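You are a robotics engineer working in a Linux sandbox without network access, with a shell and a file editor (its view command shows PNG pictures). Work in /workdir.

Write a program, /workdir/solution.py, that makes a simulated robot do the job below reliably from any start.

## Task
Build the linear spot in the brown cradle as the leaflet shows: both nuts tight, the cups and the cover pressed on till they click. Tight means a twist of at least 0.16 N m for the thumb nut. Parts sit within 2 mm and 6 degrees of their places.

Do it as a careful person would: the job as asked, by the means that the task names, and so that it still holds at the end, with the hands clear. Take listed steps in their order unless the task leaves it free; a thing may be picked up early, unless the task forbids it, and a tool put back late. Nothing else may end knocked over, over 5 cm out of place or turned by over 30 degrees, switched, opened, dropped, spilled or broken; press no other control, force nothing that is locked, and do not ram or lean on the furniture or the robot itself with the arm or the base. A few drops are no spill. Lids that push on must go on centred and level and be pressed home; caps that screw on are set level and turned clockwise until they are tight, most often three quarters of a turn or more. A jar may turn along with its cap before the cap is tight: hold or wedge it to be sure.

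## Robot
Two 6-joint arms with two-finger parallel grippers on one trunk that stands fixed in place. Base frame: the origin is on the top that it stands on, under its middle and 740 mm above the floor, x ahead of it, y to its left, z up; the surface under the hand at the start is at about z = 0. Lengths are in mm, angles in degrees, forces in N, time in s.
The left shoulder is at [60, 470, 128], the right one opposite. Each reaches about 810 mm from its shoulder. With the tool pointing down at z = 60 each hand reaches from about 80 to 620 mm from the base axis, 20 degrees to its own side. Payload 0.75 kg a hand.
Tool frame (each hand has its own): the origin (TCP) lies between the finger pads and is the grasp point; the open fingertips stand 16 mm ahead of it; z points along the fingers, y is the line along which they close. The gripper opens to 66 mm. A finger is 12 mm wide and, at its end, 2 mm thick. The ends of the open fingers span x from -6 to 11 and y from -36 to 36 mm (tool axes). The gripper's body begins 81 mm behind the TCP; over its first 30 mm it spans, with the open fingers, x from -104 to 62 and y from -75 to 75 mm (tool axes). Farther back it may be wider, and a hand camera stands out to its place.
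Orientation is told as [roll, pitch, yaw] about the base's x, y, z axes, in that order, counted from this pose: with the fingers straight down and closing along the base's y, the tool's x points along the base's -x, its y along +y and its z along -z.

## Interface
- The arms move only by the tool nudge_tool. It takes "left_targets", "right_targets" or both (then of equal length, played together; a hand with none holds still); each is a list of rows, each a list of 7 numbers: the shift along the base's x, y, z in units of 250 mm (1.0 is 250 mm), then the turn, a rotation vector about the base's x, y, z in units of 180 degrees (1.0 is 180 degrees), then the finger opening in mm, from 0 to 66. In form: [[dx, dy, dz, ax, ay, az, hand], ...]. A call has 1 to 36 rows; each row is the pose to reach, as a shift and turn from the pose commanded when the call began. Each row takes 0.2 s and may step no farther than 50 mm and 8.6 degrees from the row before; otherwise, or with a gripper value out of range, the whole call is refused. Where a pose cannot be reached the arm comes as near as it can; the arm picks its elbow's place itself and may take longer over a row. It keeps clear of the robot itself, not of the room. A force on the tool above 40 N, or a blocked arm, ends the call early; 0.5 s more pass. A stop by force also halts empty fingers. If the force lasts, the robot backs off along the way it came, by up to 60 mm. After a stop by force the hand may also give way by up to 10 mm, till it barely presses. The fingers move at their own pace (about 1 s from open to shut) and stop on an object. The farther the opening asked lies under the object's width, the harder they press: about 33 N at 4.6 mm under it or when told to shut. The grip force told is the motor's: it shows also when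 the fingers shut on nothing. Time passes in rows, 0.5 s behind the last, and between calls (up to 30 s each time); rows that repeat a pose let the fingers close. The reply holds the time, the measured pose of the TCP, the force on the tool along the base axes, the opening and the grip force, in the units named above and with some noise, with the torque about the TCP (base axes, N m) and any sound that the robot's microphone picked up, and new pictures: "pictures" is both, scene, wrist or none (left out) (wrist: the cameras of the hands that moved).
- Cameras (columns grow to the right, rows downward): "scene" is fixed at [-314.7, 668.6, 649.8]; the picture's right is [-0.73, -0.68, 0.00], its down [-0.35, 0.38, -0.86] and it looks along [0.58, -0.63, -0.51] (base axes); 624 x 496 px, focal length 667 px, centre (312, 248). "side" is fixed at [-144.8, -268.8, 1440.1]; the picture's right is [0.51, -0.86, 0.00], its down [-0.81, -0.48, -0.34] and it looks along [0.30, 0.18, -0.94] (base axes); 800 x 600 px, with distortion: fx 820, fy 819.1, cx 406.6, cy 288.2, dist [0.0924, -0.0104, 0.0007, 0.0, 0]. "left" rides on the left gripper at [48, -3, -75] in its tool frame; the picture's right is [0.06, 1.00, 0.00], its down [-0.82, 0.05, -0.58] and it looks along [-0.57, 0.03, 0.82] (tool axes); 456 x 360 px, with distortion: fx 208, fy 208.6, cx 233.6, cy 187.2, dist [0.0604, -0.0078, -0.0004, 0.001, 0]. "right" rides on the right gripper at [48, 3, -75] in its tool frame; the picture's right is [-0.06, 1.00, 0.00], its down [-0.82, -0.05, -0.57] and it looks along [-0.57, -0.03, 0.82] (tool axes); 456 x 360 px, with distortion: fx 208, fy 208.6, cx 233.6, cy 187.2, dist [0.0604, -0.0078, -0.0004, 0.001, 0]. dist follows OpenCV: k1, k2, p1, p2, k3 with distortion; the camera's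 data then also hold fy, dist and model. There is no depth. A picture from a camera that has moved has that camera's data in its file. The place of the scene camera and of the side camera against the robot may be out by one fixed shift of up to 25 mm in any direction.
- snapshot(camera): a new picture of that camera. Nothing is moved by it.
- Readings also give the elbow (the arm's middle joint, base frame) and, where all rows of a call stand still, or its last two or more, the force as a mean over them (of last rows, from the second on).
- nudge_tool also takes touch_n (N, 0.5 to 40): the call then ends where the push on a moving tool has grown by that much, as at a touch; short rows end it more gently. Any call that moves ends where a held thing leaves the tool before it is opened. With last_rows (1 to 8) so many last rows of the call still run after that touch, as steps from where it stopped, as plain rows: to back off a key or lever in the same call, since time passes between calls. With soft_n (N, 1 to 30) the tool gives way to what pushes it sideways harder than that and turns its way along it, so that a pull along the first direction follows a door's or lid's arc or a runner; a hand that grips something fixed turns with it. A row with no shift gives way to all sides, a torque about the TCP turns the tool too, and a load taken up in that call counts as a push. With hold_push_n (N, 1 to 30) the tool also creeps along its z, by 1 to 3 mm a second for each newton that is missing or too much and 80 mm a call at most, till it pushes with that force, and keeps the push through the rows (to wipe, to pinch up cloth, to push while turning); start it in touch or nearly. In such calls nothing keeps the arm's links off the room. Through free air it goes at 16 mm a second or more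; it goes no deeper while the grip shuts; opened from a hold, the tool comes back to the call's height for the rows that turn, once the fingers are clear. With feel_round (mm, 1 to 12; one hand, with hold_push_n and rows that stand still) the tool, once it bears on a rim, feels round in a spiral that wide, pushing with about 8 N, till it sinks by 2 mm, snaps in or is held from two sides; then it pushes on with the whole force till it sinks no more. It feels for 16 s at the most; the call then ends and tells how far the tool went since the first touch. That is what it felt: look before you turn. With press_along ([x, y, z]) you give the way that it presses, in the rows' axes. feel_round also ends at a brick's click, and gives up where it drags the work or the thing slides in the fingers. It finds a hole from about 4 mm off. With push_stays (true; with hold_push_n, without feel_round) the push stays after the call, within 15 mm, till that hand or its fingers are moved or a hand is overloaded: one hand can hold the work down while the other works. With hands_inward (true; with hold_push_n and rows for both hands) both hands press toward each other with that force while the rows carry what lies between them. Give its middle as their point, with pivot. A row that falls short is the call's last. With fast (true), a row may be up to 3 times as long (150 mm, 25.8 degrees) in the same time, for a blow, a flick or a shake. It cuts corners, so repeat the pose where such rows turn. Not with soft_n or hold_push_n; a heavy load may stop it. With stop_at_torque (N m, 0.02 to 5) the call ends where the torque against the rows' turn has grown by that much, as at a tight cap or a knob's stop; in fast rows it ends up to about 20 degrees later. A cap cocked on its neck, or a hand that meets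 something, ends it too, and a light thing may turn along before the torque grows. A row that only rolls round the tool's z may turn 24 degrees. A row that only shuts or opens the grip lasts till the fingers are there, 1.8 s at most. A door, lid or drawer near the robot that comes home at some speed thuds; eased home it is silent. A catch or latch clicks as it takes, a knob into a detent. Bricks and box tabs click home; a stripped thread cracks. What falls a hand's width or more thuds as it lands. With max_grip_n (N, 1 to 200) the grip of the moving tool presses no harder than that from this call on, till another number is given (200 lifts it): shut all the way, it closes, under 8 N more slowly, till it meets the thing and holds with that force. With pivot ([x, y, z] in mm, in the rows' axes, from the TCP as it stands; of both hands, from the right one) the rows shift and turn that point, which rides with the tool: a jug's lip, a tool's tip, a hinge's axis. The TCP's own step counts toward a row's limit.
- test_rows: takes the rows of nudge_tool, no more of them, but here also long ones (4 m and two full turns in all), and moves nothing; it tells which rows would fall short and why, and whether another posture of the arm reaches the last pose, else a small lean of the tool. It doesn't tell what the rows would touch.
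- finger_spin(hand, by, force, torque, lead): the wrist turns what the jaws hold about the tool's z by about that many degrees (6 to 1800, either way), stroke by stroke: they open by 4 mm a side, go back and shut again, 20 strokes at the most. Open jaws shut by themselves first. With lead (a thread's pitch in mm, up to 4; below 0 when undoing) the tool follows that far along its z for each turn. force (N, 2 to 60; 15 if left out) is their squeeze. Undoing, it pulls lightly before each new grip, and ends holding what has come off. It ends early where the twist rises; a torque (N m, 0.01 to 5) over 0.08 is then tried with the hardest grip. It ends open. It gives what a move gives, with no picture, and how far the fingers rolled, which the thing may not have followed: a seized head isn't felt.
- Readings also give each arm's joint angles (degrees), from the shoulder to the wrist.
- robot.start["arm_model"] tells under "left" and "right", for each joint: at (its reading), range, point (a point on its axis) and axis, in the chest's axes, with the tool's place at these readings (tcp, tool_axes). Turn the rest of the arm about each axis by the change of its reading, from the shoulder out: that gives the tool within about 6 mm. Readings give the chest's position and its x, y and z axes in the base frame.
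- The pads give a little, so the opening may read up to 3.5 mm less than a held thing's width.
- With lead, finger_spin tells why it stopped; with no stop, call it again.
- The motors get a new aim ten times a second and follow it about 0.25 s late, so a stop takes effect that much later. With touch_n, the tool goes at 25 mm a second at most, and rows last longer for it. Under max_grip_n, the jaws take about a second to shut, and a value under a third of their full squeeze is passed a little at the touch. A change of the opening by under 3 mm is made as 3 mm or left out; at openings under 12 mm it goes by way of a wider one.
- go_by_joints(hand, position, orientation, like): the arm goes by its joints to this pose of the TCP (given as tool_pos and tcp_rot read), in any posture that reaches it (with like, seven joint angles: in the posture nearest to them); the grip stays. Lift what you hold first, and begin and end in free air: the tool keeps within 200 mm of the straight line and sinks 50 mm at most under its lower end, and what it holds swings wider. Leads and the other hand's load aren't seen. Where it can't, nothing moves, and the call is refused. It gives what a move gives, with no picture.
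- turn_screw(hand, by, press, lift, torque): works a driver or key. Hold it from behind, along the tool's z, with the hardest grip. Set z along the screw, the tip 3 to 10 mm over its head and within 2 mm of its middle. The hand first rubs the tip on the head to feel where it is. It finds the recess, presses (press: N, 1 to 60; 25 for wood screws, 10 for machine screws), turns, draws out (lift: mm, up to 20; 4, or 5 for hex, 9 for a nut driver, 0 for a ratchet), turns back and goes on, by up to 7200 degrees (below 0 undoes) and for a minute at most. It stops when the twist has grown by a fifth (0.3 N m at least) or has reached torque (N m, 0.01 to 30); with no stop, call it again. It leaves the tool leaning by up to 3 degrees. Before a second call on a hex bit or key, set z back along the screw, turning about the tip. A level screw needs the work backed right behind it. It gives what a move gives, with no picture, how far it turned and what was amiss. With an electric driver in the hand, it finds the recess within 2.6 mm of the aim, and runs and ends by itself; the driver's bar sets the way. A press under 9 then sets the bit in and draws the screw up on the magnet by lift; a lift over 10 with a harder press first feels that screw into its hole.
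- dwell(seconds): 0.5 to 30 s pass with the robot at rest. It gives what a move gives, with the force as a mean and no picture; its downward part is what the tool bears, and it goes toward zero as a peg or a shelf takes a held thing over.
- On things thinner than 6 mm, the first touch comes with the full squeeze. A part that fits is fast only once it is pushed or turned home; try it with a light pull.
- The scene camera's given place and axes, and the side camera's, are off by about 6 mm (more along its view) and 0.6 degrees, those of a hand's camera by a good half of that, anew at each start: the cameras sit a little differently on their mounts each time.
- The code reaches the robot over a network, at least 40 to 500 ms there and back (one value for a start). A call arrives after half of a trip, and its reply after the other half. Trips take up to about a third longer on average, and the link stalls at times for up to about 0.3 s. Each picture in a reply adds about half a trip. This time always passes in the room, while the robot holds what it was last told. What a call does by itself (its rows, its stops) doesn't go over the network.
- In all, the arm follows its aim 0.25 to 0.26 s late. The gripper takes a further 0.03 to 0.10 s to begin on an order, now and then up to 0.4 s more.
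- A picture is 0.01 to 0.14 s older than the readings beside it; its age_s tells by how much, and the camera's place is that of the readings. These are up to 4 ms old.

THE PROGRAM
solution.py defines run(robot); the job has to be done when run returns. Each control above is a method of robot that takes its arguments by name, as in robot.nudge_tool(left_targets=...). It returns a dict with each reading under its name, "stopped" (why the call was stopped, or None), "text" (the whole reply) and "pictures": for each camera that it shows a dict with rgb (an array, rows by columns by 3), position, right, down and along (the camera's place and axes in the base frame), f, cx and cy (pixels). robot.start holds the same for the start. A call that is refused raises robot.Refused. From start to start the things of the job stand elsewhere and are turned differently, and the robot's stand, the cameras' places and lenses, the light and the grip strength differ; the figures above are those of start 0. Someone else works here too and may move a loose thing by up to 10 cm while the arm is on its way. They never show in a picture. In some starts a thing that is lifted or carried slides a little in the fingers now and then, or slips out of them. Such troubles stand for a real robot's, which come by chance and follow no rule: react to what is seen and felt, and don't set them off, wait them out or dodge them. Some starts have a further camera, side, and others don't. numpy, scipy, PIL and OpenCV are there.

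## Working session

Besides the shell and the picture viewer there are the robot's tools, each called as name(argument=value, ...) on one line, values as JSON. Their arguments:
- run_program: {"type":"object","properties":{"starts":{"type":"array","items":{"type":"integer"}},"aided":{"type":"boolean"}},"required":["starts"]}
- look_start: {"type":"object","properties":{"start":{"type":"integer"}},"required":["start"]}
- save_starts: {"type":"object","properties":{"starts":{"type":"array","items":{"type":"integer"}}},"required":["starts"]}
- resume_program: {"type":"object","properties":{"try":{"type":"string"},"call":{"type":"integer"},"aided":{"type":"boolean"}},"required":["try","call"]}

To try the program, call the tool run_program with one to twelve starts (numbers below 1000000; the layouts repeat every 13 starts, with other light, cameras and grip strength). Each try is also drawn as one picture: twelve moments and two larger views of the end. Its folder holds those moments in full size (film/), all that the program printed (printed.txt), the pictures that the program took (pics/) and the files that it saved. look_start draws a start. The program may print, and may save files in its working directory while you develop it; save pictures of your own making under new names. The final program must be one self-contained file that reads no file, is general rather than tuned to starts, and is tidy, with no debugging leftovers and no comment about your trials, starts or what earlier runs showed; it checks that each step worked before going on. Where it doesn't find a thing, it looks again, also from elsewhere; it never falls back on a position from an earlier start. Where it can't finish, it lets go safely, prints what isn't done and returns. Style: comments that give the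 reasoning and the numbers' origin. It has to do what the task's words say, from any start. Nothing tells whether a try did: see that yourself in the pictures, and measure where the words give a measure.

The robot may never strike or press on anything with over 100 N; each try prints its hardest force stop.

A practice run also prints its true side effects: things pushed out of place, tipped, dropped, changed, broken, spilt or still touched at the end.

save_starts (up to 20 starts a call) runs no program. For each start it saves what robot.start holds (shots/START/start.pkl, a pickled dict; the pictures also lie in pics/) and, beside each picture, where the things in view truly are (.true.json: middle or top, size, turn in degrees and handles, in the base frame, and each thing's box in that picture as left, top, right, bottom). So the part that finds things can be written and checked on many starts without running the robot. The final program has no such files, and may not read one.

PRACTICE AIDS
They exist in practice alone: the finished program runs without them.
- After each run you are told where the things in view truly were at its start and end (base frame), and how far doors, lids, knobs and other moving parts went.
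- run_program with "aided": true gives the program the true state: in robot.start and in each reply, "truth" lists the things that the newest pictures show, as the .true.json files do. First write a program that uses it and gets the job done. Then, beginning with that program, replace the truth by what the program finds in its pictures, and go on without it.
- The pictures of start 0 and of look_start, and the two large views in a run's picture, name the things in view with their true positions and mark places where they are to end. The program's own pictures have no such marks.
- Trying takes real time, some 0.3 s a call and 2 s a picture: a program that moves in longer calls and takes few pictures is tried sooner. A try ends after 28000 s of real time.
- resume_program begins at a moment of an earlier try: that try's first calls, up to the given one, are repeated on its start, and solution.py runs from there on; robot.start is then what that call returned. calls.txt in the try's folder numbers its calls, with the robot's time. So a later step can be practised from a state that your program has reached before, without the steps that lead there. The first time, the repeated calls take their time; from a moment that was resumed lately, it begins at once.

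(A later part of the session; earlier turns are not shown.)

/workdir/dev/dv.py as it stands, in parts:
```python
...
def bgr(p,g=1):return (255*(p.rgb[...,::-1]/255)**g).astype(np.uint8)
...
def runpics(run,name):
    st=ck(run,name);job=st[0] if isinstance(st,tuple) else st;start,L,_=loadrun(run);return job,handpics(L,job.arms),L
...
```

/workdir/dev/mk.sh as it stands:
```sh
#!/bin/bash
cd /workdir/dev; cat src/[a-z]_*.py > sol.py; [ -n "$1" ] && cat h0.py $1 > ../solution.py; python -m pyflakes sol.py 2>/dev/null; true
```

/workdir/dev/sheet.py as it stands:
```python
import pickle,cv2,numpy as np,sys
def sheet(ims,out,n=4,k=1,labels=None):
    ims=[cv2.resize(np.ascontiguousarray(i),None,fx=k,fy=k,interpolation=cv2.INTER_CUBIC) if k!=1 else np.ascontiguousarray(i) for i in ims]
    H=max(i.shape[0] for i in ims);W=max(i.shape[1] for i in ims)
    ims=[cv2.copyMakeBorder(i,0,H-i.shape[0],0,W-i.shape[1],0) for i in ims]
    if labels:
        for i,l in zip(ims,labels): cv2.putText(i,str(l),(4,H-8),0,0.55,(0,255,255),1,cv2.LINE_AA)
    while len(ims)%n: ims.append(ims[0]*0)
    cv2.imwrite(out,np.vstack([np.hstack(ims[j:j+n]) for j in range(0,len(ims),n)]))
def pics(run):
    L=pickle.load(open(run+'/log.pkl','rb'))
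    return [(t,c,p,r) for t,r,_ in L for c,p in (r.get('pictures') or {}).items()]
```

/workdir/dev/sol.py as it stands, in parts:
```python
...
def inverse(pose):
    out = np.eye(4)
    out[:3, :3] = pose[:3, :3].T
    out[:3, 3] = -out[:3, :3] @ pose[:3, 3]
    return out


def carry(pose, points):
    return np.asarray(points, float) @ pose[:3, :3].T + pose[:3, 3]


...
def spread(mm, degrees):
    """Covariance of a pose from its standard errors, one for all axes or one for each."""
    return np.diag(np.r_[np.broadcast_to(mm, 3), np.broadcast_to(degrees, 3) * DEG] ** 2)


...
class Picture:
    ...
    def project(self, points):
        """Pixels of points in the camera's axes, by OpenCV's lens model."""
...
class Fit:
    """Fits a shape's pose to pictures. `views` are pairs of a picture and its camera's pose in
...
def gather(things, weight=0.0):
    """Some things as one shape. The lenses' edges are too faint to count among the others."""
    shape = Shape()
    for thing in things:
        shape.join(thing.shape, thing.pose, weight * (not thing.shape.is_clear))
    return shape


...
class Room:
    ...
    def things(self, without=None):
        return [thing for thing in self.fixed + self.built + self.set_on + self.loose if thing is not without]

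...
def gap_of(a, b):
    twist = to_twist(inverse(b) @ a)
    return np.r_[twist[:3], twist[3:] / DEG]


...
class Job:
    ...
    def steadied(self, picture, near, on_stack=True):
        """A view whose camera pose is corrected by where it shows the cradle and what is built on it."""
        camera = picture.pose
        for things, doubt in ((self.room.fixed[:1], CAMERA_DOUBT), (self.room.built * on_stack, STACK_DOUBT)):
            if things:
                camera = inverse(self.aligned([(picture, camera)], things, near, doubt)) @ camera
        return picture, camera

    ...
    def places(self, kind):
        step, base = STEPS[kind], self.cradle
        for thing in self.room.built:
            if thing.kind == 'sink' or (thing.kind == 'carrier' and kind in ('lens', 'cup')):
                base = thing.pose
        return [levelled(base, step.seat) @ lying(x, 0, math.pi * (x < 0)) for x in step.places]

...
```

View /workdir/dev/v/a.png

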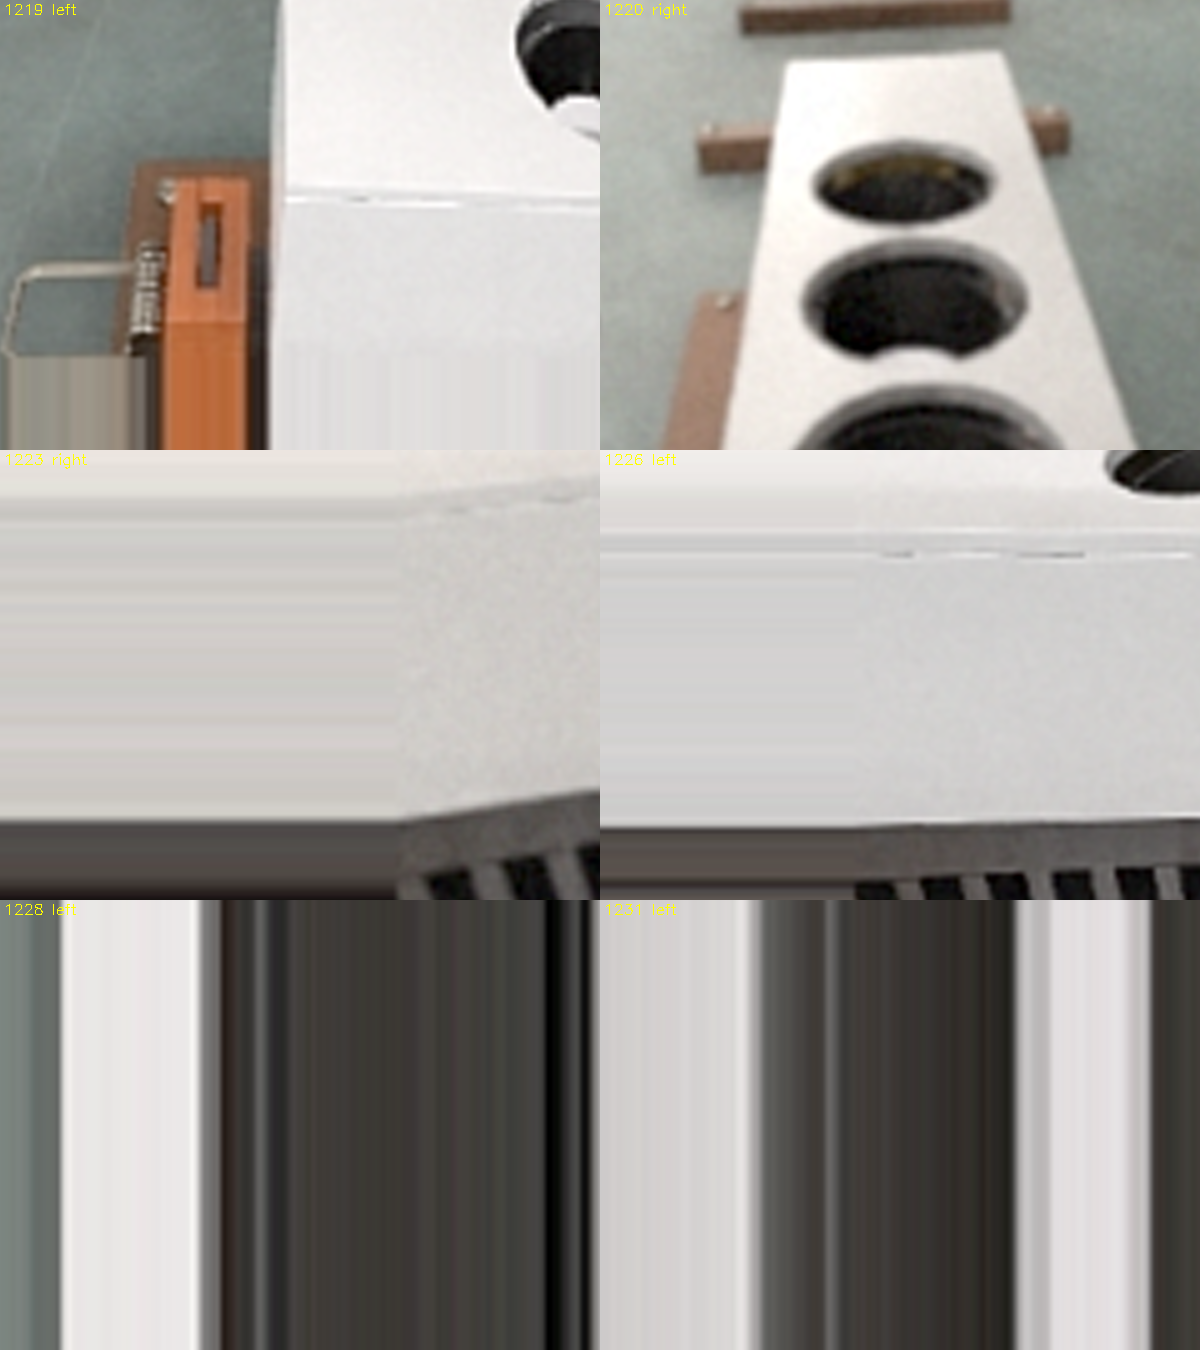

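```bash
cd /workdir/runs; for d in 044_* 046_* 055_* 052_* ; do if [ -f $d/out.txt ] && grep -q "^COVER" $d/out.txt; then echo "== $d $(grep 'sink at' $d/out.txt | tail -4 | head -3 | tr -s ' ' | tr '\n' ' ')"; sed -n '/^COVER/,$p' $d/out.txt | grep "^COVER.*True\|lowered to 36\|seat cover\|touch\|^STOP\|snap" | cut -c1-130 | head -7; fi; done | cut -c1-150 | head -210
```

```text
== 044_start39  sink at [ 0.84 0.47 179.63]  sink at [ 1.11 0.17 179.78]  sink at [ 0.16 0.45 179.91] 
COVER 1173 2910 right True 0.3 [ 437.21 -308.46    0.08] [328.74 -12.82  36.3 ] tilt 5 9.0
  lowered to 36.0 1241 [ 0.34 -1.45 -2.09  0.9   0.1   0.01] [0.8, -2.9, 1.9]
  seat cover 1248 [ 0.15 -0.52  1.21  0.51 -0.04 -0.01] 0.9 474
  touch left 0.24819565702958357 [-0.53  0.69  0.29  0.06  0.57 -0.02] 27.9 3.0004290066662382
  # 1267 {'heard': 'snap'}
  seat cover 1272 [ 0.24 -0.91 -0.33 -0.13  0.1  -0.12] 1.0 212
== 044_start40  sink at [ 0.51 0.8 179.94]  sink at [ 1.61 0.77 179.71]  sink at [ 0.3 0.66 179.65] 
COVER 1213 3294 right True 2.3 [ 490.83 -420.21    0.21] [374.04  37.73  36.3 ] tilt 29 9.0
  lowered to 36.0 1275 [ 0.42 -1.14 -2.23  0.52  0.4   0.16] [3.0, 1.6, 1.5]
  seat cover 1282 [ 0.39 -1.08  1.2  -0.56  0.01  0.28] 0.98 430
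  touch left 0.3617625420449002 [ 1.26  0.08  0.32  0.19  0.77 -0.05] 27.9 2.9982402121060834
  # 1298 {'heard': 'snap'}
  seat cover 1303 [ 0.24 -0.97 -0.12 -0.07  0.15  0.35] 1.0 234
== 044_start41  sink at [ 0.4 0.38 179.41]  sink at [ 0.62 0.31 179.53]  sink at [ -1.24 -0.2 179.38] 
COVER 1137 2673 right True 0.0 [ 469.59 -325.37    0.45] [378.83 -63.41  36.3 ] tilt 5 9.0
  lowered to 36.0 1197 [ 0.6  -0.36 -2.28  0.29  0.72  0.31] [1.4, 1.8, 4.6]
  seat cover 1204 [ 0.62 -0.22  1.38  0.19 -0.02  0.35] 0.95 419
  touch right 0.550497480760697 [-0.49 -0.38  0.6  -0.45  0.66  0.04] 27.7 3.014780366308398
  # 1218 {'heard': 'snap'}
  seat cover 1223 [ 0.88 -0.22  0.5  -0.13  0.01  0.39] 0.99 224
== 044_start42  sink at [ 0.43 0.81 179.96]  sink at [ 0.27 0.29 179.67]  sink at [ 0.31 0.92 179.55] 
COVER 1125 2715 right True 2.2 [ 598.43 -246.53    0.2 ] [385.21  41.51  36.3 ] tilt 29 9.0
  lowered to 36.0 1185 [-0.06 -1.96 -2.09  1.19 -0.16  0.2 ] [-0.4, -2.6, 2.0]
  seat cover 1192 [ 0.35 -1.96  1.5  -0.16 -0.06  0.61] 0.86 460
  touch left 0.37754475017808886 [-1.12  1.5   0.45  0.3   0.54 -0.24] 27.8 2.999333005418483
  # 1206 {'heard': 'snap'}
  seat cover 1211 [ 0.08 -1.26 -0.02  0.13 -0.01  0.26] 1.0 257
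== 044_start44  sink at [ 0.64 0.25 179.83]  sink at [ 0.86 0.17 179.71]  sink at [ -0.27 -0.13 179.66] 
COVER 1192 2727 right True 0.1 [ 588.62 -380.91    0.46] [377.19 -59.95  36.3 ] tilt 5 9.0
  lowered to 36.0 1254 [ 1.07 -0.83 -2.1   0.72  0.3   0.09] [1.0, 1.6, 4.5]
  seat cover 1261 [ 0.56 -0.5   1.42 -0.04 -0.01  0.14] 0.99 436
  touch right 0.34691629803047874 [-0.8  -0.73  0.4  -0.29  0.48  0.07] 28.1 3.028944872618672
  # 1275 {'heard': 'snap'}
  seat cover 1280 [ 0.39 -0.18  0.55 -0.08  0.1   0.18] 1.0 225
== 044_start45  sink at [ -0.72 0.67 179.88]  sink at [ 0.04 0.66 179.85]  sink at [ -1.06 0.45 179.87] 
COVER 1168 2930 right True 0.0 [ 464.09 -419.61    0.45] [379.18 -58.32  36.3 ] tilt 5 9.0
  lowered to 36.0 1224 [-0.05 -1.33 -2.35  0.59  1.99  0.03] [0.2, -0.1, 2.7]
  seat cover 1231 [ 0.71 -0.32  1.07  0.65 -0.13 -0.14] 0.9 473
  touch right 0.8443115233994689 [-0.79 -0.44  0.91 -0.89  0.85  0.07] 28.0 3.019804063702954
  # 1245 {'heard': 'snap'}
  seat cover 1250 [ 0.94 -0.89  0.47 -0.19 -0.02  0.04] 1.0 202
== 044_start46  sink at [ 0.5 -0.2 179.99]  sink at [ 1.23 -0.82 -179.92]  sink at [ -0.36 -1.07 -179.88] 
COVER 1141 2831 right True 2.4 [ 463.27 -285.46    0.07] [380.13  38.36  36.3 ] tilt 29 9.0
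  lowered to 36.0 1205 [ 1.42 -0.01 -2.39  0.68  0.16 -0.08] [1.6, 2.8, 3.8]
  seat cover 1212 [ 0.59  0.09  1.31 -0.38 -0.02 -0.13] 1.0 483
  touch left 0.27415029257252854 [-0.64  0.26  0.32  0.13  0.31 -0.11] 27.8 3.007302086333678
  # 1231 {'heard': 'snap'}
  seat cover 1236 [ 0.94  0.26  0.02 -0.37 -0.   -0.29] 1.0 240
== 044_start47  sink at [ 0.63 -0.79 179.84]  sink at [ 1.31 -1.03 179.58]  sink at [ 0.34 -1.06 179.84] 
COVER 1130 2670 right True 2.3 [ 557.61 -386.75    0.16] [382.44  46.03  36.3 ] tilt 29 9.0
  lowered to 36.0 1196 [ 0.3  -0.23 -2.04  0.83 -0.03  0.24] [-3.1, -4.7, 1.1]
  seat cover 1203 [-0.16  0.27  1.42 -0.19  0.07  0.14] 0.98 488
  touch left 0.11470591545014486 [ 0.19  1.41  0.11  0.62  0.15 -0.17] 27.9 3.003241106361872
  # 1223 {'heard': 'snap'}
  seat cover 1228 [-0.13  0.28 -0.58 -0.12  0.13 -0.07] 0.99 235
== 044_start51  sink at [ 0.57 -0.23 -179.99]  sink at [ 0.8 -0.58 -179.88]  sink at [ -0.71 -1.14 -179.97] 
COVER 1110 2557 right True 2.4 [ 531.32 -223.28    0.1 ] [386.49  45.1   36.3 ] tilt 29 9.0
  lowered to 36.0 1167 [ 1.06  0.13 -2.13  0.7   0.41  0.13] [1.4, 2.3, 2.1]
  seat cover 1174 [ 0.66  0.43  1.66 -0.34  0.12  0.01] 0.97 451
  touch left 0.04702529997901195 [-1.27  0.75  0.13  0.36  0.4   0.  ] 27.9 3.0090721397404665
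  # 1188 {'heard': 'snap'}
  seat cover 1193 [ 1.14  0.4  -0.24 -0.2   0.12 -0.19] 1.0 214
== 046_start52  sink at [ 0.65 -0.75 179.78]  sink at [ 1.01 -0.55 -179.89]  sink at [ 0.1 -0.77 179.89] 
COVER 1172 2702 right True 0.4 [ 437.46 -308.33    0.22] [330.09 -12.7   36.3 ] tilt 5 9.0
  lowered to 36.0 1231 [ 0.57 -0.1  -2.28  0.22  0.51  0.06] [1.1, 0.7, 1.8]
  seat cover 1238 [ 0.48 -0.05  1.29  0.07 -0.04  0.06] 0.98 427
  touch left 0.4401804141045602 [ 0.32  0.25  0.44 -0.02  0.46 -0.13] 28.1 3.0021035027527754
  # 1251 {'heard': 'snap'}
  seat cover 1256 [ 0.34  0.15 -0.21 -0.14  0.07  0.06] 1.0 250
== 046_start55  sink at [ 0.27 -0.3 -179.97]  sink at [ 0.57 -0.96 179.8 ]  sink at [ 0.32 0.25 179.55] 
COVER 1132 2583 right True 2.2 [ 598.3  -246.65   -0.08] [385.64  41.16  36.3 ] tilt 29 9.0
  lowered to 36.0 1207 [ 0.02 -1.32 -1.3   0.71  2.69  0.2 ] [1.4, 0.2, 3.3]
  seat cover 1214 [ 0.36 -1.53  2.3  -0.75  0.7   0.41] 0.95 445
  touch left 0.5696048700037153 [-0.6   0.44  0.63  0.29  1.    0.  ] 27.6 3.0082628679625563
  # 1233 {'heard': 'snap'}
  seat cover 1238 [ 0.18 -0.78  0.14 -0.22 -0.05  0.31] 1.0 262
== 046_start57  sink at [ 1.24 -0.77 179.58]  sink at [ 1.25 -1.31 179.98]  sink at [ 0.23 -1.39 -179.77] 
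COVER 1226 2900 right True 0.1 [ 589.31 -381.46    0.2 ] [378.68 -59.65  36.3 ] tilt 5 9.0
  lowered to 36.0 1280 [ 0.14  0.46 -1.99  0.6   0.9  -0.09] [-1.2, -2.3, 3.9]
  seat cover 1287 [ 0.11  0.62  1.29  0.13 -0.03 -0.15] 0.97 434
  touch right 0.51759961598259 [-0.81 -0.75  0.59 -0.33  0.93 -0.06] 28.0 3.0126816262008567
  # 1300 {'heard': 'snap'}
  seat cover 1305 [-0.02  0.93  0.39  0.03  0.03 -0.1 ] 1.0 231
== 046_start58  sink at [ 0.19 -0.01 179.73]  sink at [ 0.99 -0.23 179.9 ]  sink at [ -0.44 -0.65 179.58] 
COVER 1116 2531 right True 0.1 [ 464.09 -419.2     0.38] [380.27 -57.48  36.3 ] tilt 5 9.0
  lowered to 36.0 1178 [ 0.31 -0.52 -2.6   0.58  0.67  0.18] [-1.6, -2.0, 4.0]
  seat cover 1185 [ 0.38 -0.13  1.54 -0.44  0.03  0.21] 0.98 436
  touch right 0.4646872698156983 [-0.47 -0.38  0.52 -0.71  0.81  0.25] 27.6 3.013268056477533
  # 1197 {'heard': 'snap'}
  seat cover 1202 [ 0.72  0.41 -0.08 -0.18 -0.13  0.22] 1.0 229
== 046_start62  sink at [ 0.99 -0.35 -179.79]  sink at [ -0.75 -0.94 -179.89]  sink at [ 1.47 -1.43 -179.8 ] 
COVER 1162 3032 right True 2.1 [ 496.78 -392.04    0.51] [380.45  40.52  36.3 ] tilt 29 9.0
  lowered to 36.0 1213 [-0.14  0.75 -1.54  0.91  1.27 -0.12] [0.0, -0.3, -0.4]
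  seat cover 1220 [-0.17  0.03  0.41 -0.85 -0.41  0.07] 0.88 470
  touch left -0.04517721466623925 [ 0.19  0.2  -0.03  0.41  0.68 -0.15] 28.1 3.0023472179266166
  # 1233 {'heard': 'snap'}
  seat cover 1238 [-0.83  0.91  0.24 -0.15 -0.04 -0.01] 1.0 270
== 046_start63  sink at [ -0.7 0.08 -179.91]  sink at [ -0.35 -0.62 179.97]  sink at [ -0.87 -1.03 -179.76] 
COVER 1231 3183 right True 0.5 [ 457.77 -249.64    0.08] [328.19  -8.57  36.3 ] tilt 5 9.0
  lowered to 36.0 1300 [ 0.68 -0.3  -1.97  0.78  0.54 -0.02] [-1.3, -1.3, -0.2]
  seat cover 1307 [ 0.73  0.33  1.56  0.05  0.1  -0.05] 0.97 442
  touch left 0.29448662871936904 [-0.72  0.57  0.36  0.11  0.78 -0.16] 27.7 3.0095121265751628
  # 1329 {'heard': 'snap'}
  # 1332 {'heard': 'snap'}
  seat cover 1334 [ 0.94  0.09 -0.22 -0.37  0.11 -0.25] 1.0 217
== 046_start64  sink at [ 0.9 -0.28 -179.9 ]  sink at [ 1.5 -0.91 -179.74]  sink at [ 0.51 -1.33 -179.95] 
COVER 1100 2840 right True 2.5 [ 530.38 -223.49    0.01] [386.29  45.89  36.3 ] tilt 29 9.0
  lowered to 36.0 1171 [ 0.41  0.5  -1.1   0.69  0.41  0.15] [0.4, -0.1, 3.2]
  seat cover 1178 [-0.11  0.37  2.51 -0.4   0.75  0.17] 0.99 457
  touch left -0.3189667427681826 [-1.    1.37 -0.26  0.55  0.38 -0.01] 27.9 2.998604873859648
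  seat cover 1207 [0. 0. 0. 0. 0. 0.] 0.0 0
  seat cover 1210 [-0.54  1.29  2.13 -0.3   0.87  0.16] 0.98 244
  touch left 0.4734841893201036 [-0.91  1.17  0.54  0.76  0.54 -0.09] 27.7 3.0008883673584585
== 046_start74  sink at [ -0.89 0.29 179.97]  sink at [ 0.57 -0.11 -179.91]  sink at [ -0.84 -0.08 -179.87] 
COVER 1153 2874 right True 2.2 [ 543.56 -275.79    0.31] [380.41  42.66  36.3 ] tilt 29 9.0
  lowered to 36.0 1211 [ 0.85 -1.   -2.23  0.72  0.07  0.13] [2.5, 1.8, 1.4]
  seat cover 1218 [ 0.53 -0.63  2.01 -0.33  0.08  0.12] 0.95 468
  touch left 0.2705814980475765 [-0.67  0.93  0.33 -0.03  0.89 -0.01] 28.0 3.0075570419877633
  # 1234 {'heard': 'snap'}
  seat cover 1239 [ 1.45 -0.37  0.29 -0.15 -0.08 -0.07] 1.0 218
== 055_start65  sink at [-0.26 0.9 -1.42]  sink at [ 0.05 0.99 -1.12]  sink at [ 0.5 0.35 -0.59] 
COVER 1197 2797 right True 0.3 [ 437.1  -308.28    0.16] [328.84 -14.22  36.3 ] tilt 5 9.0
  lowered to 36.0 1259 [ 0.49  0.04  1.06 -0.69  0.8  -0.09] [0.3, 3.0, 0.4]
  seat cover 1266 [ 1.41 -0.36  3.84 -0.3  -0.18 -0.04] 0.95 422
  touch left -9.369720556083422 [-1.21  0.03 -9.33 -0.46 -0.58 -0.01] 28.1 2.996240762907056
  seat cover 1282 [ 1.27 -0.12  3.96 -0.25  0.12 -0.19] 1.0 291
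  touch left -7.859105808197754 [ 0.43 -0.42 -7.9  -0.44 -0.18 -0.  ] 27.6 3.009864583800559
  seat cover 1295 [ 1.27 -0.14  4.23 -0.17  0.13 -0.23] 0.99 288
== 055_start66  sink at [-0.36 0.66 0.07]  sink at [1.05 0.24 0.09]  sink at [0.03 0.41 0.01] 
COVER 1109 2654 right True 2.2 [ 490.63 -420.42   -0.02] [374.28  37.43  36.3 ] tilt 29 9.0
  lowered to 36.0 1179 [ 0.46 -1.07 -1.92  1.24 -0.4   0.05] [1.4, -0.3, 1.9]
  seat cover 1186 [ 0.07 -0.2   1.47 -0.23  0.07  0.26] 0.98 463
  touch left 0.15789472788752335 [ 0.17  1.13  0.18  0.36  0.86 -0.03] 28.1 2.995845737115475
  # 1198 {'heard': 'snap'}
  seat cover 1203 [ 0.21 -0.39 -0.23 -0.45  0.06  0.22] 0.99 243
== 055_start67  sink at [-0.69 0.34 -0.17]  sink at [ 0.8 0. -0.11]  sink at [-1.07 -0.47 -0.08] 
COVER 1127 2605 right True 0.0 [ 470.13 -325.19   -0.14] [379.  -63.2  36.3] tilt 5 9.0
  lowered to 36.0 1193 [ 1.32 -0.44 -1.2   0.08  0.3   0.09] [1.0, 1.0, 4.9]
  seat cover 1200 [ 0.71 -0.27  2.53 -0.23  0.69  0.37] 0.98 438
  touch right -0.48575246842065667 [-0.82 -0.41 -0.42 -0.54  0.83  0.04] 28.1 3.0139248285690408
STOP 1228 cover stopped in row 3 (right hand): the force on the tool passed its limit at 41 N (the readings are from after the sto
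  seat cover 1233 [ 0.37  0.79  1.57  0.16  0.36 -0.19] 1.0 225
  touch right 0.1946175925168916 [-0.55 -0.17  0.24 -0.25  0.54 -0.05] 28.1 3.0215625464576497
== 055_start68  sink at [ 0.74 -1.76 -0.19]  sink at [ 1.24 -2.24 -0.14]  sink at [ 1.33 -1.43 -0.19] 
COVER 1160 2698 right True 2.3 [ 598.35 -246.5     0.02] [387.4   42.43  36.3 ] tilt 29 9.0
  lowered to 36.0 1222 [-0.34  0.65 -1.04  0.82  0.58  0.15] [-0.4, -0.9, 0.1]
  seat cover 1229 [-0.45  0.5   2.21 -0.33  0.59  0.24] 0.93 474
  touch left -0.6808870369686133 [-0.59  0.38 -0.64  0.01  0.37 -0.04] 28.0 3.004191206503485
STOP 1252 cover stopped in row 3 (left hand): the force on the tool passed its limit at 41 N (the readings are from after the stop
  seat cover 1257 [-0.98  0.65  1.75 -0.12  1.03  0.1 ] 0.99 265
  touch left 0.3917327122383085 [-1.05  0.82  0.46  0.4   0.57 -0.02] 27.8 3.0012166263407987
== 055_start69  sink at [ 0.07 0.02 -0.23]  sink at [ 0.88 -1.09 -0.45]  sink at [-0.07 -0.75 -0.24] 
COVER 1155 2768 right True 0.2 [ 593.07 -340.14    0.61] [378.26 -60.65  36.3 ] tilt 5 9.0
  lowered to 36.0 1214 [ 0.17  0.07 -2.11  0.43  0.63  0.09] [-1.3, -1.3, 0.8]
  seat cover 1221 [ 0.4   0.29  1.24  0.36 -0.07  0.02] 0.98 530
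  touch right 0.40150151867948125 [-0.8  -0.04  0.46 -0.49  0.65 -0.  ] 28.1 3.0138260807335997
  # 1238 {'heard': 'snap'}
  seat cover 1243 [-0.47  0.19  0.28 -0.32  0.08 -0.3 ] 1.0 203
== 055_start70  sink at [-0.01 0.33 -0.06]  sink at [1.71 0.15 0.07]  sink at [ 0.09 -0.27 0.12] 
COVER 1161 2638 right True 0.1 [ 589.28 -381.27    0.21] [377.47 -59.57  36.3 ] tilt 5 9.0
  lowered to 36.0 1232 [ 0.72 -0.49 -2.64  0.16  0.44  0.1 ] [-0.2, -0.3, 3.6]
  seat cover 1239 [ 0.54 -0.22  1.26  0.03 -0.11  0.12] 0.98 420
  touch right 0.40757152644577843 [-0.58 -0.96  0.46 -0.1   0.6  -0.03] 28.1 3.024483655700006
  # 1256 {'heard': 'snap'}
  seat cover 1261 [ 0.01  0.49  0.06 -0.05 -0.07  0.13] 1.0 217
== 055_start71  sink at [-0.2 -0.12 -0.17]  sink at [ 1.32 -0.77 0.06]  sink at [-0.35 -1.13 0.14] 
COVER 1146 2799 right True 0.1 [ 464.1  -418.98    0.34] [380.79 -57.2   36.3 ] tilt 5 9.0
  lowered to 36.0 1223 [ 1.01 -0.17 -2.37  0.95 -0.38 -0.03] [2.2, 1.1, -0.1]
  seat cover 1230 [ 0.44  0.7   1.42 -0.15 -0.09 -0.11] 0.97 527
  touch right 0.5197175799519158 [-0.4  -0.63  0.54 -0.23 -0.   -0.02] 27.9 3.006850348179439
  # 1252 {'heard': 'snap'}
  seat cover 1257 [-0.25  0.96  0.1  -0.02 -0.04 -0.29] 1.0 221
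== 055_start72  sink at [0.75 0.53 0.18]  sink at [1.87 0.72 0.18]  sink at [-0.03 0.84 0.19] 
COVER 1137 2888 right True 2.3 [ 463.44 -285.19    0.29] [378.23  38.97  36.3 ] tilt 29 9.0
  lowered to 36.0 1203 [ 0.26 -1.48 -1.96  0.46  0.11 -0.01] [2.7, 3.9, 2.5]
  seat cover 1210 [ 0.24 -0.46  1.28  0.22 -0.01  0.14] 0.98 515
  touch left 0.31589991264642947 [-0.29  1.09  0.34  0.39  0.44 -0.22] 28.1 2.995520049955116
  # 1225 {'heard': 'snap'}
  seat cover 1230 [-0.02 -0.44  0.06 -0.34  0.02 -0.99] 1.0 252
== 055_start76  sink at [-0.55 -0.7 -0.07]  sink at [ 0.76 -2.03 -0.47]  sink at [-0.73 -1.69 0.06] 
COVER 1141 2943 right True 0.5 [ 457.44 -249.68    0.16] [328.83  -8.64  36.3 ] tilt 5 9.0
  lowered to 36.0 1197 [ 0.96  0.7  -2.34  0.3   0.72  0.11] [1.8, 4.4, 4.9]
  seat cover 1204 [ 0.44  1.28  1.51  0.21 -0.01  0.18] 0.97 432
  touch left -0.11949320401875241 [-1.27  0.6  -0.04  0.02  0.35 -0.02] 28.1 2.990991082236255
  # 1217 {'heard': 'snap'}
  seat cover 1222 [ 0.39  1.49  0.05 -0.23 -0.05 -0.28] 1.0 263
== 055_start77  sink at [ 0.31 -0.34 0.01]  sink at [ 0.35 -0.2 0.05]  sink at [ 1.51 -0.43 -0.04] 
COVER 1156 3098 right True 2.4 [ 531.14 -223.16    0.2 ] [386.38  45.62  36.3 ] tilt 29 9.0
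  lowered to 36.0 1213 [ 0.31 -1.4   1.24  0.32  0.03 -0.09] [3.0, 2.6, 4.4]
  seat cover 1220 [ 0.18 -0.09  3.51 -0.36 -1.21 -0.3 ] 0.95 458
  seat cover 1223 [ 0.08  0.57  3.24 -0.05 -1.23 -0.32] 0.98 246
  seat cover 1226 [-0.    0.18  3.34 -0.26 -1.29 -0.5 ] 0.99 285
COVER 1226 3283 left True 0.7 [386.2   45.62  39.64] [386.38  45.62  36.3 ] tilt 13 9.0
  lowered to 36.0 1286 [ 0.9   0.19 -0.19 -0.54  0.06 -0.16] [1.2, -2.3, 1.2]
```

```bash
cd /workdir/runs; grep "seat cup\|touch\|^CUP\|snap" 055_start77/out.txt | cut -c1-140
```

```text
CUP 718 1947 right True 0.8 [ 231.   -211.29    0.18] [386.33 -18.34  53.6 ] tilt 13 9.0
  seat cup 751 [0.   0.21 1.37 0.07 0.08 0.02] 0.89 59
CUP 751 2025 left True 1.4 [281.53 -80.01  -0.27] [385.1  109.75  53.6 ] tilt 21 9.0
  seat cup 788 [ 0.38  0.07  1.56  0.1   0.87 -0.01] 0.95 54
CUP 788 2121 right True 1.6 [ 347.65 -304.38    0.08] [385.82  13.43  53.6 ] tilt 21 9.0
  seat cup 824 [-0.12 -1.31  1.41  0.3   0.65  0.02] 0.94 52
CUP 824 2212 right True 2.3 [ 576.05 -297.49    0.22] [385.9   46.42  53.6 ] tilt 29 9.0
  seat cup 863 [ 0.43  0.11  0.81  0.31 -1.22 -0.02] 0.92 52
CUP 863 2313 left True 3.2 [452.49  50.04  -0.14] [385.24  78.12  53.6 ] tilt 5 9.0
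  seat cup 899 [-0.17 -0.25  0.71  0.44 -0.87 -0.  ] 0.98 52
  touch right 8.184492504444691 [-0.59  0.03  8.27  0.03  1.5   0.2 ] 9.9 3.026204194717093
  # 924 {'heard': 'snap'}
  seat cup 929 [-0.23 -1.    0.57  0.18  0.53  0.01] 0.91 53
  touch left 6.142353717765133 [-0.58 -0.98  6.19  1.16  0.26  0.05] 10.9 3.0021048853748336
  # 956 {'heard': 'snap'}
  seat cup 961 [ 0.89 -0.23  0.09 -0.14 -1.12 -0.  ] 0.85 49
  touch left 7.034344138728031 [-0.46 -0.06  7.1   0.12  0.98  0.02] 9.9 2.9998331082466434
  # 980 {'heard': 'snap'}
  seat cup 985 [-0.06 -0.54  0.07 -0.25 -0.76  0.  ] 0.91 50
  touch left 6.594447412063303 [-0.6  -0.01  6.67  0.1   0.99  0.04] 10.2 3.014881327454714
  # 1006 {'heard': 'snap'}
  seat cup 1011 [0.69 0.52 0.48 0.2  0.78 0.  ] 0.93 52
  touch left 6.5522388678179055 [-1.02 -0.03  6.63  0.44  0.68  0.04] 11.2 2.982091368817209
  # 1033 {'heard': 'snap'}
  seat cup 1038 [ 0.55  0.17  0.51  0.24  1.32 -0.  ] 0.89 50
```

```bash
cd /workdir/runs; sed -n '/^NUT/,/^LENS/p' 055_start77/out.txt | grep -v "aligned\|refit\|in hand" | cut -c1-140; for d in 055_*; do echo $d $(grep "seat nut" $d/out.txt | cut -c1-70 | tr -s ' '); done
```

```text
NUT 294 780 left True 3.5 [450.79 147.41   0.23] [385.25 143.51  53.6 ] tilt 0 9.0
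  at grasp [ 0.66  0.1   0.72 -0.43  0.69 -0.08]
  measured [-0.82 -0.54 -0.1   0.15  0.05  0.  ] 0.97 off [-1.38 -0.1   5.18  0.    0.28  0.  ]
  settled 315 [ 0.71 -0.37  0.01]
  measured [ 0.16  0.14  0.16 -0.01  0.02 -0.  ] 0.97 off [ 0.2  -0.16  5.07  0.03 -0.1  -0.09]
  settled 318 [ 0.32 -0.27  0.09]
  lowered to 59.0 327 [-0.68  0.18 -3.59 -1.03  0.34  0.05] [-1.2, 1.1, 4.4]
  lowered to 56.6 331 [-0.49 -0.01  6.78 -0.99  0.04 -0.05] [-1.4, 1.4, 5.0]
   stroke 0.02 [ 0.63 -0.51 25.13]
   regrip 335 [ 1.16 -1.6   2.75]
   stroke 0.12 [ 1.03 -0.26 25.27]
   regrip 340 [ 1.63 -1.11  2.79]
   stroke 0.09 [ 1.34 -0.42 25.51]
   regrip 345 [ 1.87 -0.61  2.64]
   stroke 0.05 [ 0.95 -0.54 25.37]
   regrip 350 [ 1.45 -0.79  2.56]
   stroke 0.13 [ 1.64 -0.27 25.23]
   regrip 361 [-0.54  0.78 -0.55]
   stroke 0.13 [ 0.06 -0.03 22.74]
   regrip 366 [ 0.43 -0.49 -0.02]
   stroke 0.08 [ 1.53 -0.11 23.03]
   regrip 375 [0.26 0.58 0.34]
   stroke 0.1 [ 0.15 -0.06 23.55]
   regrip 380 [ 1.33 -1.06  0.76]
   stroke 0.09 [ 1.23  0.1  23.74]
   regrip 391 [-0.53 -0.54  0.3 ]
STOP 393 nut stopped in row 28 (left hand): the torque grew by the amount asked; the commanded pose is now the measured one
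  # 393 {'stopped in row 28 (left hand)': 'the torque grew by the amount asked; the commanded pose is now the measured one'}
   regrip 406 [-0.23  0.15  0.1 ]
   torques [0.23, 0.25, 0.25, 0.35]
  seat nut 416 [-0.03  0.28  1.51 -0.61  0.92 -0.01] 1.0 39
  sink at [ 0.68 -0.59 -0.14]
   real 1532 cpu 71
CHECKPOINT 416 416
NUT 416 1152 right True 4.2 [ 334.61 -248.81    0.25] [386.72 -51.66  53.6 ] tilt 0 9.0
  at grasp [0.38 0.27 0.62 0.2  0.49 0.16]
  measured [-0.42 -0.02  0.42 -0.19 -0.33  0.  ] 0.94 off [ 1.58  0.48  4.98 -0.49 -0.29  0.19]
  settled 441 [0.56 0.33 0.03]
  measured [-0.29  0.32 -0.15 -0.1  -0.05 -0.  ] 0.95 off [ 0.1  -0.22  6.22 -0.84 -0.02 -0.04]
  settled 443 [0.03 0.44 0.02]
  lowered to 59.0 452 [-0.87  0.37 -3.54  0.18  0.41 -0.15] [2.4, 1.6, -0.2]
  lowered to 56.6 457 [-0.66  0.23  6.93  0.3   0.02 -0.11] [-3.2, -5.2, -0.1]
   stroke 0.02 [ 0.59 -0.4  23.67]
   regrip 461 [ 0.78 -1.18 -0.36]
   stroke 0.04 [-0.89 -0.03 22.22]
   regrip 466 [-0.6  -0.11 -1.35]
   stroke 0.08 [-0.83 -0.68 21.2 ]
   regrip 471 [-0.51 -1.11 -2.43]
   stroke 0.07 [-1.71 -0.41 20.11]
   regrip 482 [ 0.14 -0.61 -0.94]
   stroke 0.11 [-1.38 -0.91 21.59]
   regrip 487 [-0.42 -0.59 -0.94]
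   stroke 0.09 [-1.19 -0.93 21.27]
   regrip 492 [-1.45 -1.3  -2.36]
   stroke 0.09 [-1.03 -1.69 20.18]
   regrip 501 [-0.41 -0.09 -3.79]
   stroke 0.08 [-1.23 -0.86 18.82]
   regrip 514 [ 1.71  1.6  -0.73]
   stroke 0.06 [-1.91  1.48 21.48]
   regrip 523 [-0.48  0.23 -3.09]
STOP 525 nut stopped in row 10 (right hand): the torque grew by the amount asked; the commanded pose is now the measured one
  # 525 {'stopped in row 10 (right hand)': 'the torque grew by the amount asked; the commanded pose is now the measured one'}
   regrip 539 [0.41 0.09 0.56]
   torques [0.14, 0.19, 0.23, 0.25, 0.24, 0.3]
  seat nut 551 [ 0.43 -0.3   0.36  0.77  0.16  0.  ] 0.94 39
  sink at [ 0.84 -0.33  0.  ]
   real 1951 cpu 72
CHECKPOINT 551 551
LENS 551 1533 left True 4.0 [214.34 191.94  -0.2 ] [385.02  77.61  47.6 ] tilt 3 9.0
055_start65 seat nut 420 [0.47 1.34 1.49 0.01 1.34 0.01] 0.98 39 seat nut 601 [ 0.07 -0.22 1.51 0.81 0.19 0.01] 0.97 39
055_start66 seat nut 397 [-0.16 -0.41 0.12 -0.17 0.9 0. ] 0.98 39 seat nut 548 [0.56 0.51 1.61 1. 0.35 0. ] 1.0 37
055_start67 seat nut 410 [ 0.11 -0.51 0.15 0.47 -0.05 0. ] 0.8 38 seat nut 548 [ 0.28 0.13 1.16 -0.39 1.12 0. ] 0.98 37
055_start68 seat nut 458 [-0.94 1.21 -0.03 0.01 0.86 0. ] 0.89 37 seat nut 624 [ 1.14 -0.7 0.78 0.82 -0.03 0. ] 0.91 37
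055_start69 seat nut 431 [0.07 0.42 1.36 0.14 1.44 0. ] 0.99 37 seat nut 589 [ 0.71 -0.72 0.83 0.92 -0.7 0.01] 0.98 39
055_start70 seat nut 401 [ 0.85 -0.03 1.29 1. 0.63 0. ] 0.97 38 seat nut 563 [-0.2 -0.1 1.43 -0.59 1.13 -0. ] 0.99 37
055_start71 seat nut 409 [ 0.77 -0.48 1. 1.1 -0.25 0.01] 0.87 38 seat nut 545 [-0.31 0.67 0.84 -0.48 0.9 -0.01] 0.92 37
055_start72 seat nut 413 [ 0.56 -0.29 0.97 0.56 0.59 0.01] 0.97 37 seat nut 538 [-0.27 -0.46 0.24 -0.35 0.92 -0. ] 0.97 39
055_start73 seat nut 452 [-0.05 0.79 0.97 -1.1 0.2 0. ] 0.98 39 seat nut 597 [ 0.22 -0.69 -0.58 0.93 -0.19 0. ] 0.82 39
055_start75 seat nut 425 [ 0.15 -0.15 1.86 -1.26 -0.74 -0. ] 0.98 38 seat nut 566 [ 0.23 0.13 0.54 0.15 0.86 -0. ] 0.96 39
055_start76 seat nut 426 [ 0.17 0.85 0.5 -0.46 0.69 -0. ] 0.95 39 seat nut 569 [ 0.43 -0.97 0.41 1.14 -0.88 0.01] 0.91 37
055_start77 seat nut 416 [-0.03 0.28 1.51 -0.61 0.92 -0.01] 1.0 39 seat nut 551 [ 0.43 -0.3 0.36 0.77 0.16 0. ] 0.94 39
```

```bash
cd /workdir/dev; cat > t51.py <<'E'
from dv import *
run,name=sys.argv[1:3];a,b=map(int,sys.argv[3:5]);x=float(sys.argv[5])
job,V,L=runpics(run,name);G=job.places('cover')[0];ims=[]
for p in V:
    if a<=p.call<=b:
        seen=inverse(p.pose)@G;q=carry(seen,(x,0,25));c=p.project(q);k=5;r=42
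        if q[2]<20 or q[2]>330 or not(20<c[0]<436 and 20<c[1]<340):continue
        im=cv2.resize(bgr(p,.55),None,fx=k,fy=k,interpolation=cv2.INTER_CUBIC)
        im=cv2.getRectSubPix(im,(2*r*k,int(1.6*r*k)),tuple(map(float,(c+.5)*k)))[::-1,::-1].copy();cv2.putText(im,'%d %s %d'%(p.call,p.arm.side,q[2]),(3,14),0,.5,(0,255,255));ims.append(im)
ims=ims[-12:]
while len(ims)%3:ims.append(ims[0]*0)
cv2.imwrite('v/a.png',np.vstack([np.hstack(ims[i:i+3]) for i in range(0,len(ims),3)]));print(len(ims))
E
python t51.py 055_start77 1156 950 1182 70
```

```text
12
```

View /workdir/dev/v/a.png

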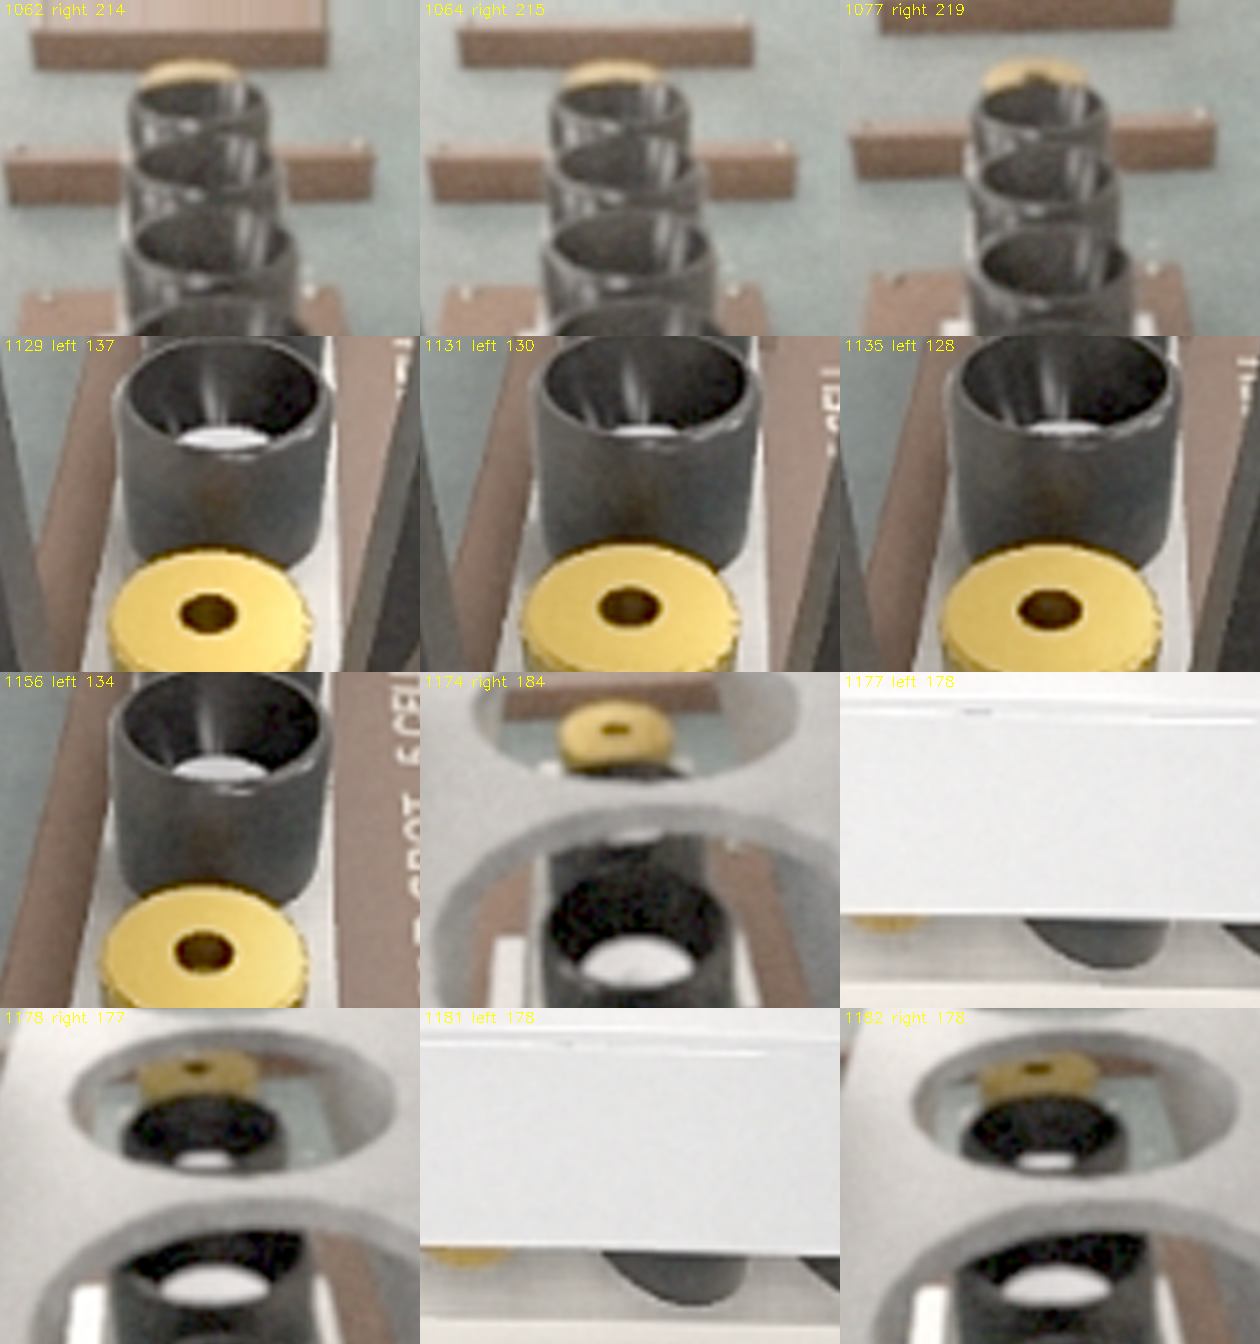

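```bash
cd /workdir/dev; cat > t52.py <<'E'
from dv import *
import sol
sol.note=lambda *a:None
run,name=sys.argv[1:3];calls=list(map(int,sys.argv[3:]))
job,V,L=runpics(run,name);G=job.places('cover')[0]
views=[job.steadied(p,G[:3,3],False) for p in V if p.call in calls]
for t in job.room.built:
    if t.kind in('lens',):continue
    f=Fit(views,t.shape,t.pose,spread(2,2),(4,2.5,1.5,1.5),gather(job.room.things(t)))
    print(t.kind,carry(inverse(G),t.pose[:3,3]),gap_of(f.pose,t.pose),round(f.score,2),round(f.count))
E
python t52.py 055_start77 1156 1062 1064 1077 1129 1131 1135 1156 929 961 985 1011 1038;  cd ../runs; for d in 055_*; do echo $d $(grep "touch" $d/out.txt | head -5| awk '{printf "%s %.1f  ",$2,$3}'); done
```

```text
sink [  0.    0.  -26.3] [ 0.23  0.9   1.27 -0.7  -0.26 -0.11] 0.86 206
bar [-0.53 -0.38  3.7 ] [0. 0. 0. 0. 0. 0.] 0.0 0
strip [-0.38 -0.09  7.7 ] [0. 0. 0. 0. 0. 0.] 0.0 0
carrier [-0.88  0.43  9.3 ] [ 0.97  1.06  0.59 -0.02 -0.02 -0.18] 0.86 265
nut [98.    0.28 17.3 ] [ 0.39  1.26  0.52 -0.17 -0.04  0.08] 0.86 319
nut [-98.4   0.3  17.3] [-1.16 -0.83  0.45 -0.06  0.11  0.04] 0.89 344
cup [-64.65   1.12  17.3 ] [-0.51 -0.29  0.16 -0.42 -0.64  0.13] 0.91 362
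cup [64.02  0.5  17.3 ] [-0.01  1.09  0.29 -0.11 -0.06 -0.31] 0.87 342
cup [-32.82   0.82  17.3 ] [-0.54 -0.7   0.6   0.01 -1.66 -1.99] 0.89 369
cup [-0.19  0.95 17.3 ] [-0.23  0.51  0.35 -0.05  1.47 -0.02] 0.9 367
cup [31.67  0.76 17.3 ] [ 0.08  0.41  0.62 -0.75  0.28 -0.29] 0.89 360
clip [-127.43   -0.15  -11.3 ] [-0.96 -0.63  0.97 -0.29  0.86  0.11] 0.61 176
clip [127.07   0.83 -11.3 ] [-0.32  0.8  -1.16  2.08  0.16 -0.11] 0.55 116
055_start65 right 6.6 right 7.8 right 7.5 left 6.4 left 5.6
055_start66 left 6.4 left 7.6 left 6.9 right 7.6 left 7.3
055_start67 right 7.2 right 7.0 right 6.9 right 7.4 left 7.1
055_start68 right 7.5 left 5.9 left 6.7 left 7.3 left 7.1
055_start69 right 6.9 right 7.6 right 7.3 right 7.9 left 5.8
055_start70 right 7.3 right 7.1 right 7.9 left 7.4 right 7.2
055_start71 right 7.2 right 7.7 right 7.4 right 7.8 left 7.2
055_start72 left 7.8 right 7.2 left 7.7 left 7.0 left 0.2
055_start73
055_start75 left -1.5 left -8.2 left 5.3 left 6.7 left -6.8
055_start76 right 7.0 right 7.0 left 6.2 right 7.3 left 7.5
055_start77 right 8.2 left 6.1 left 7.0 left 6.6 left 6.6
```

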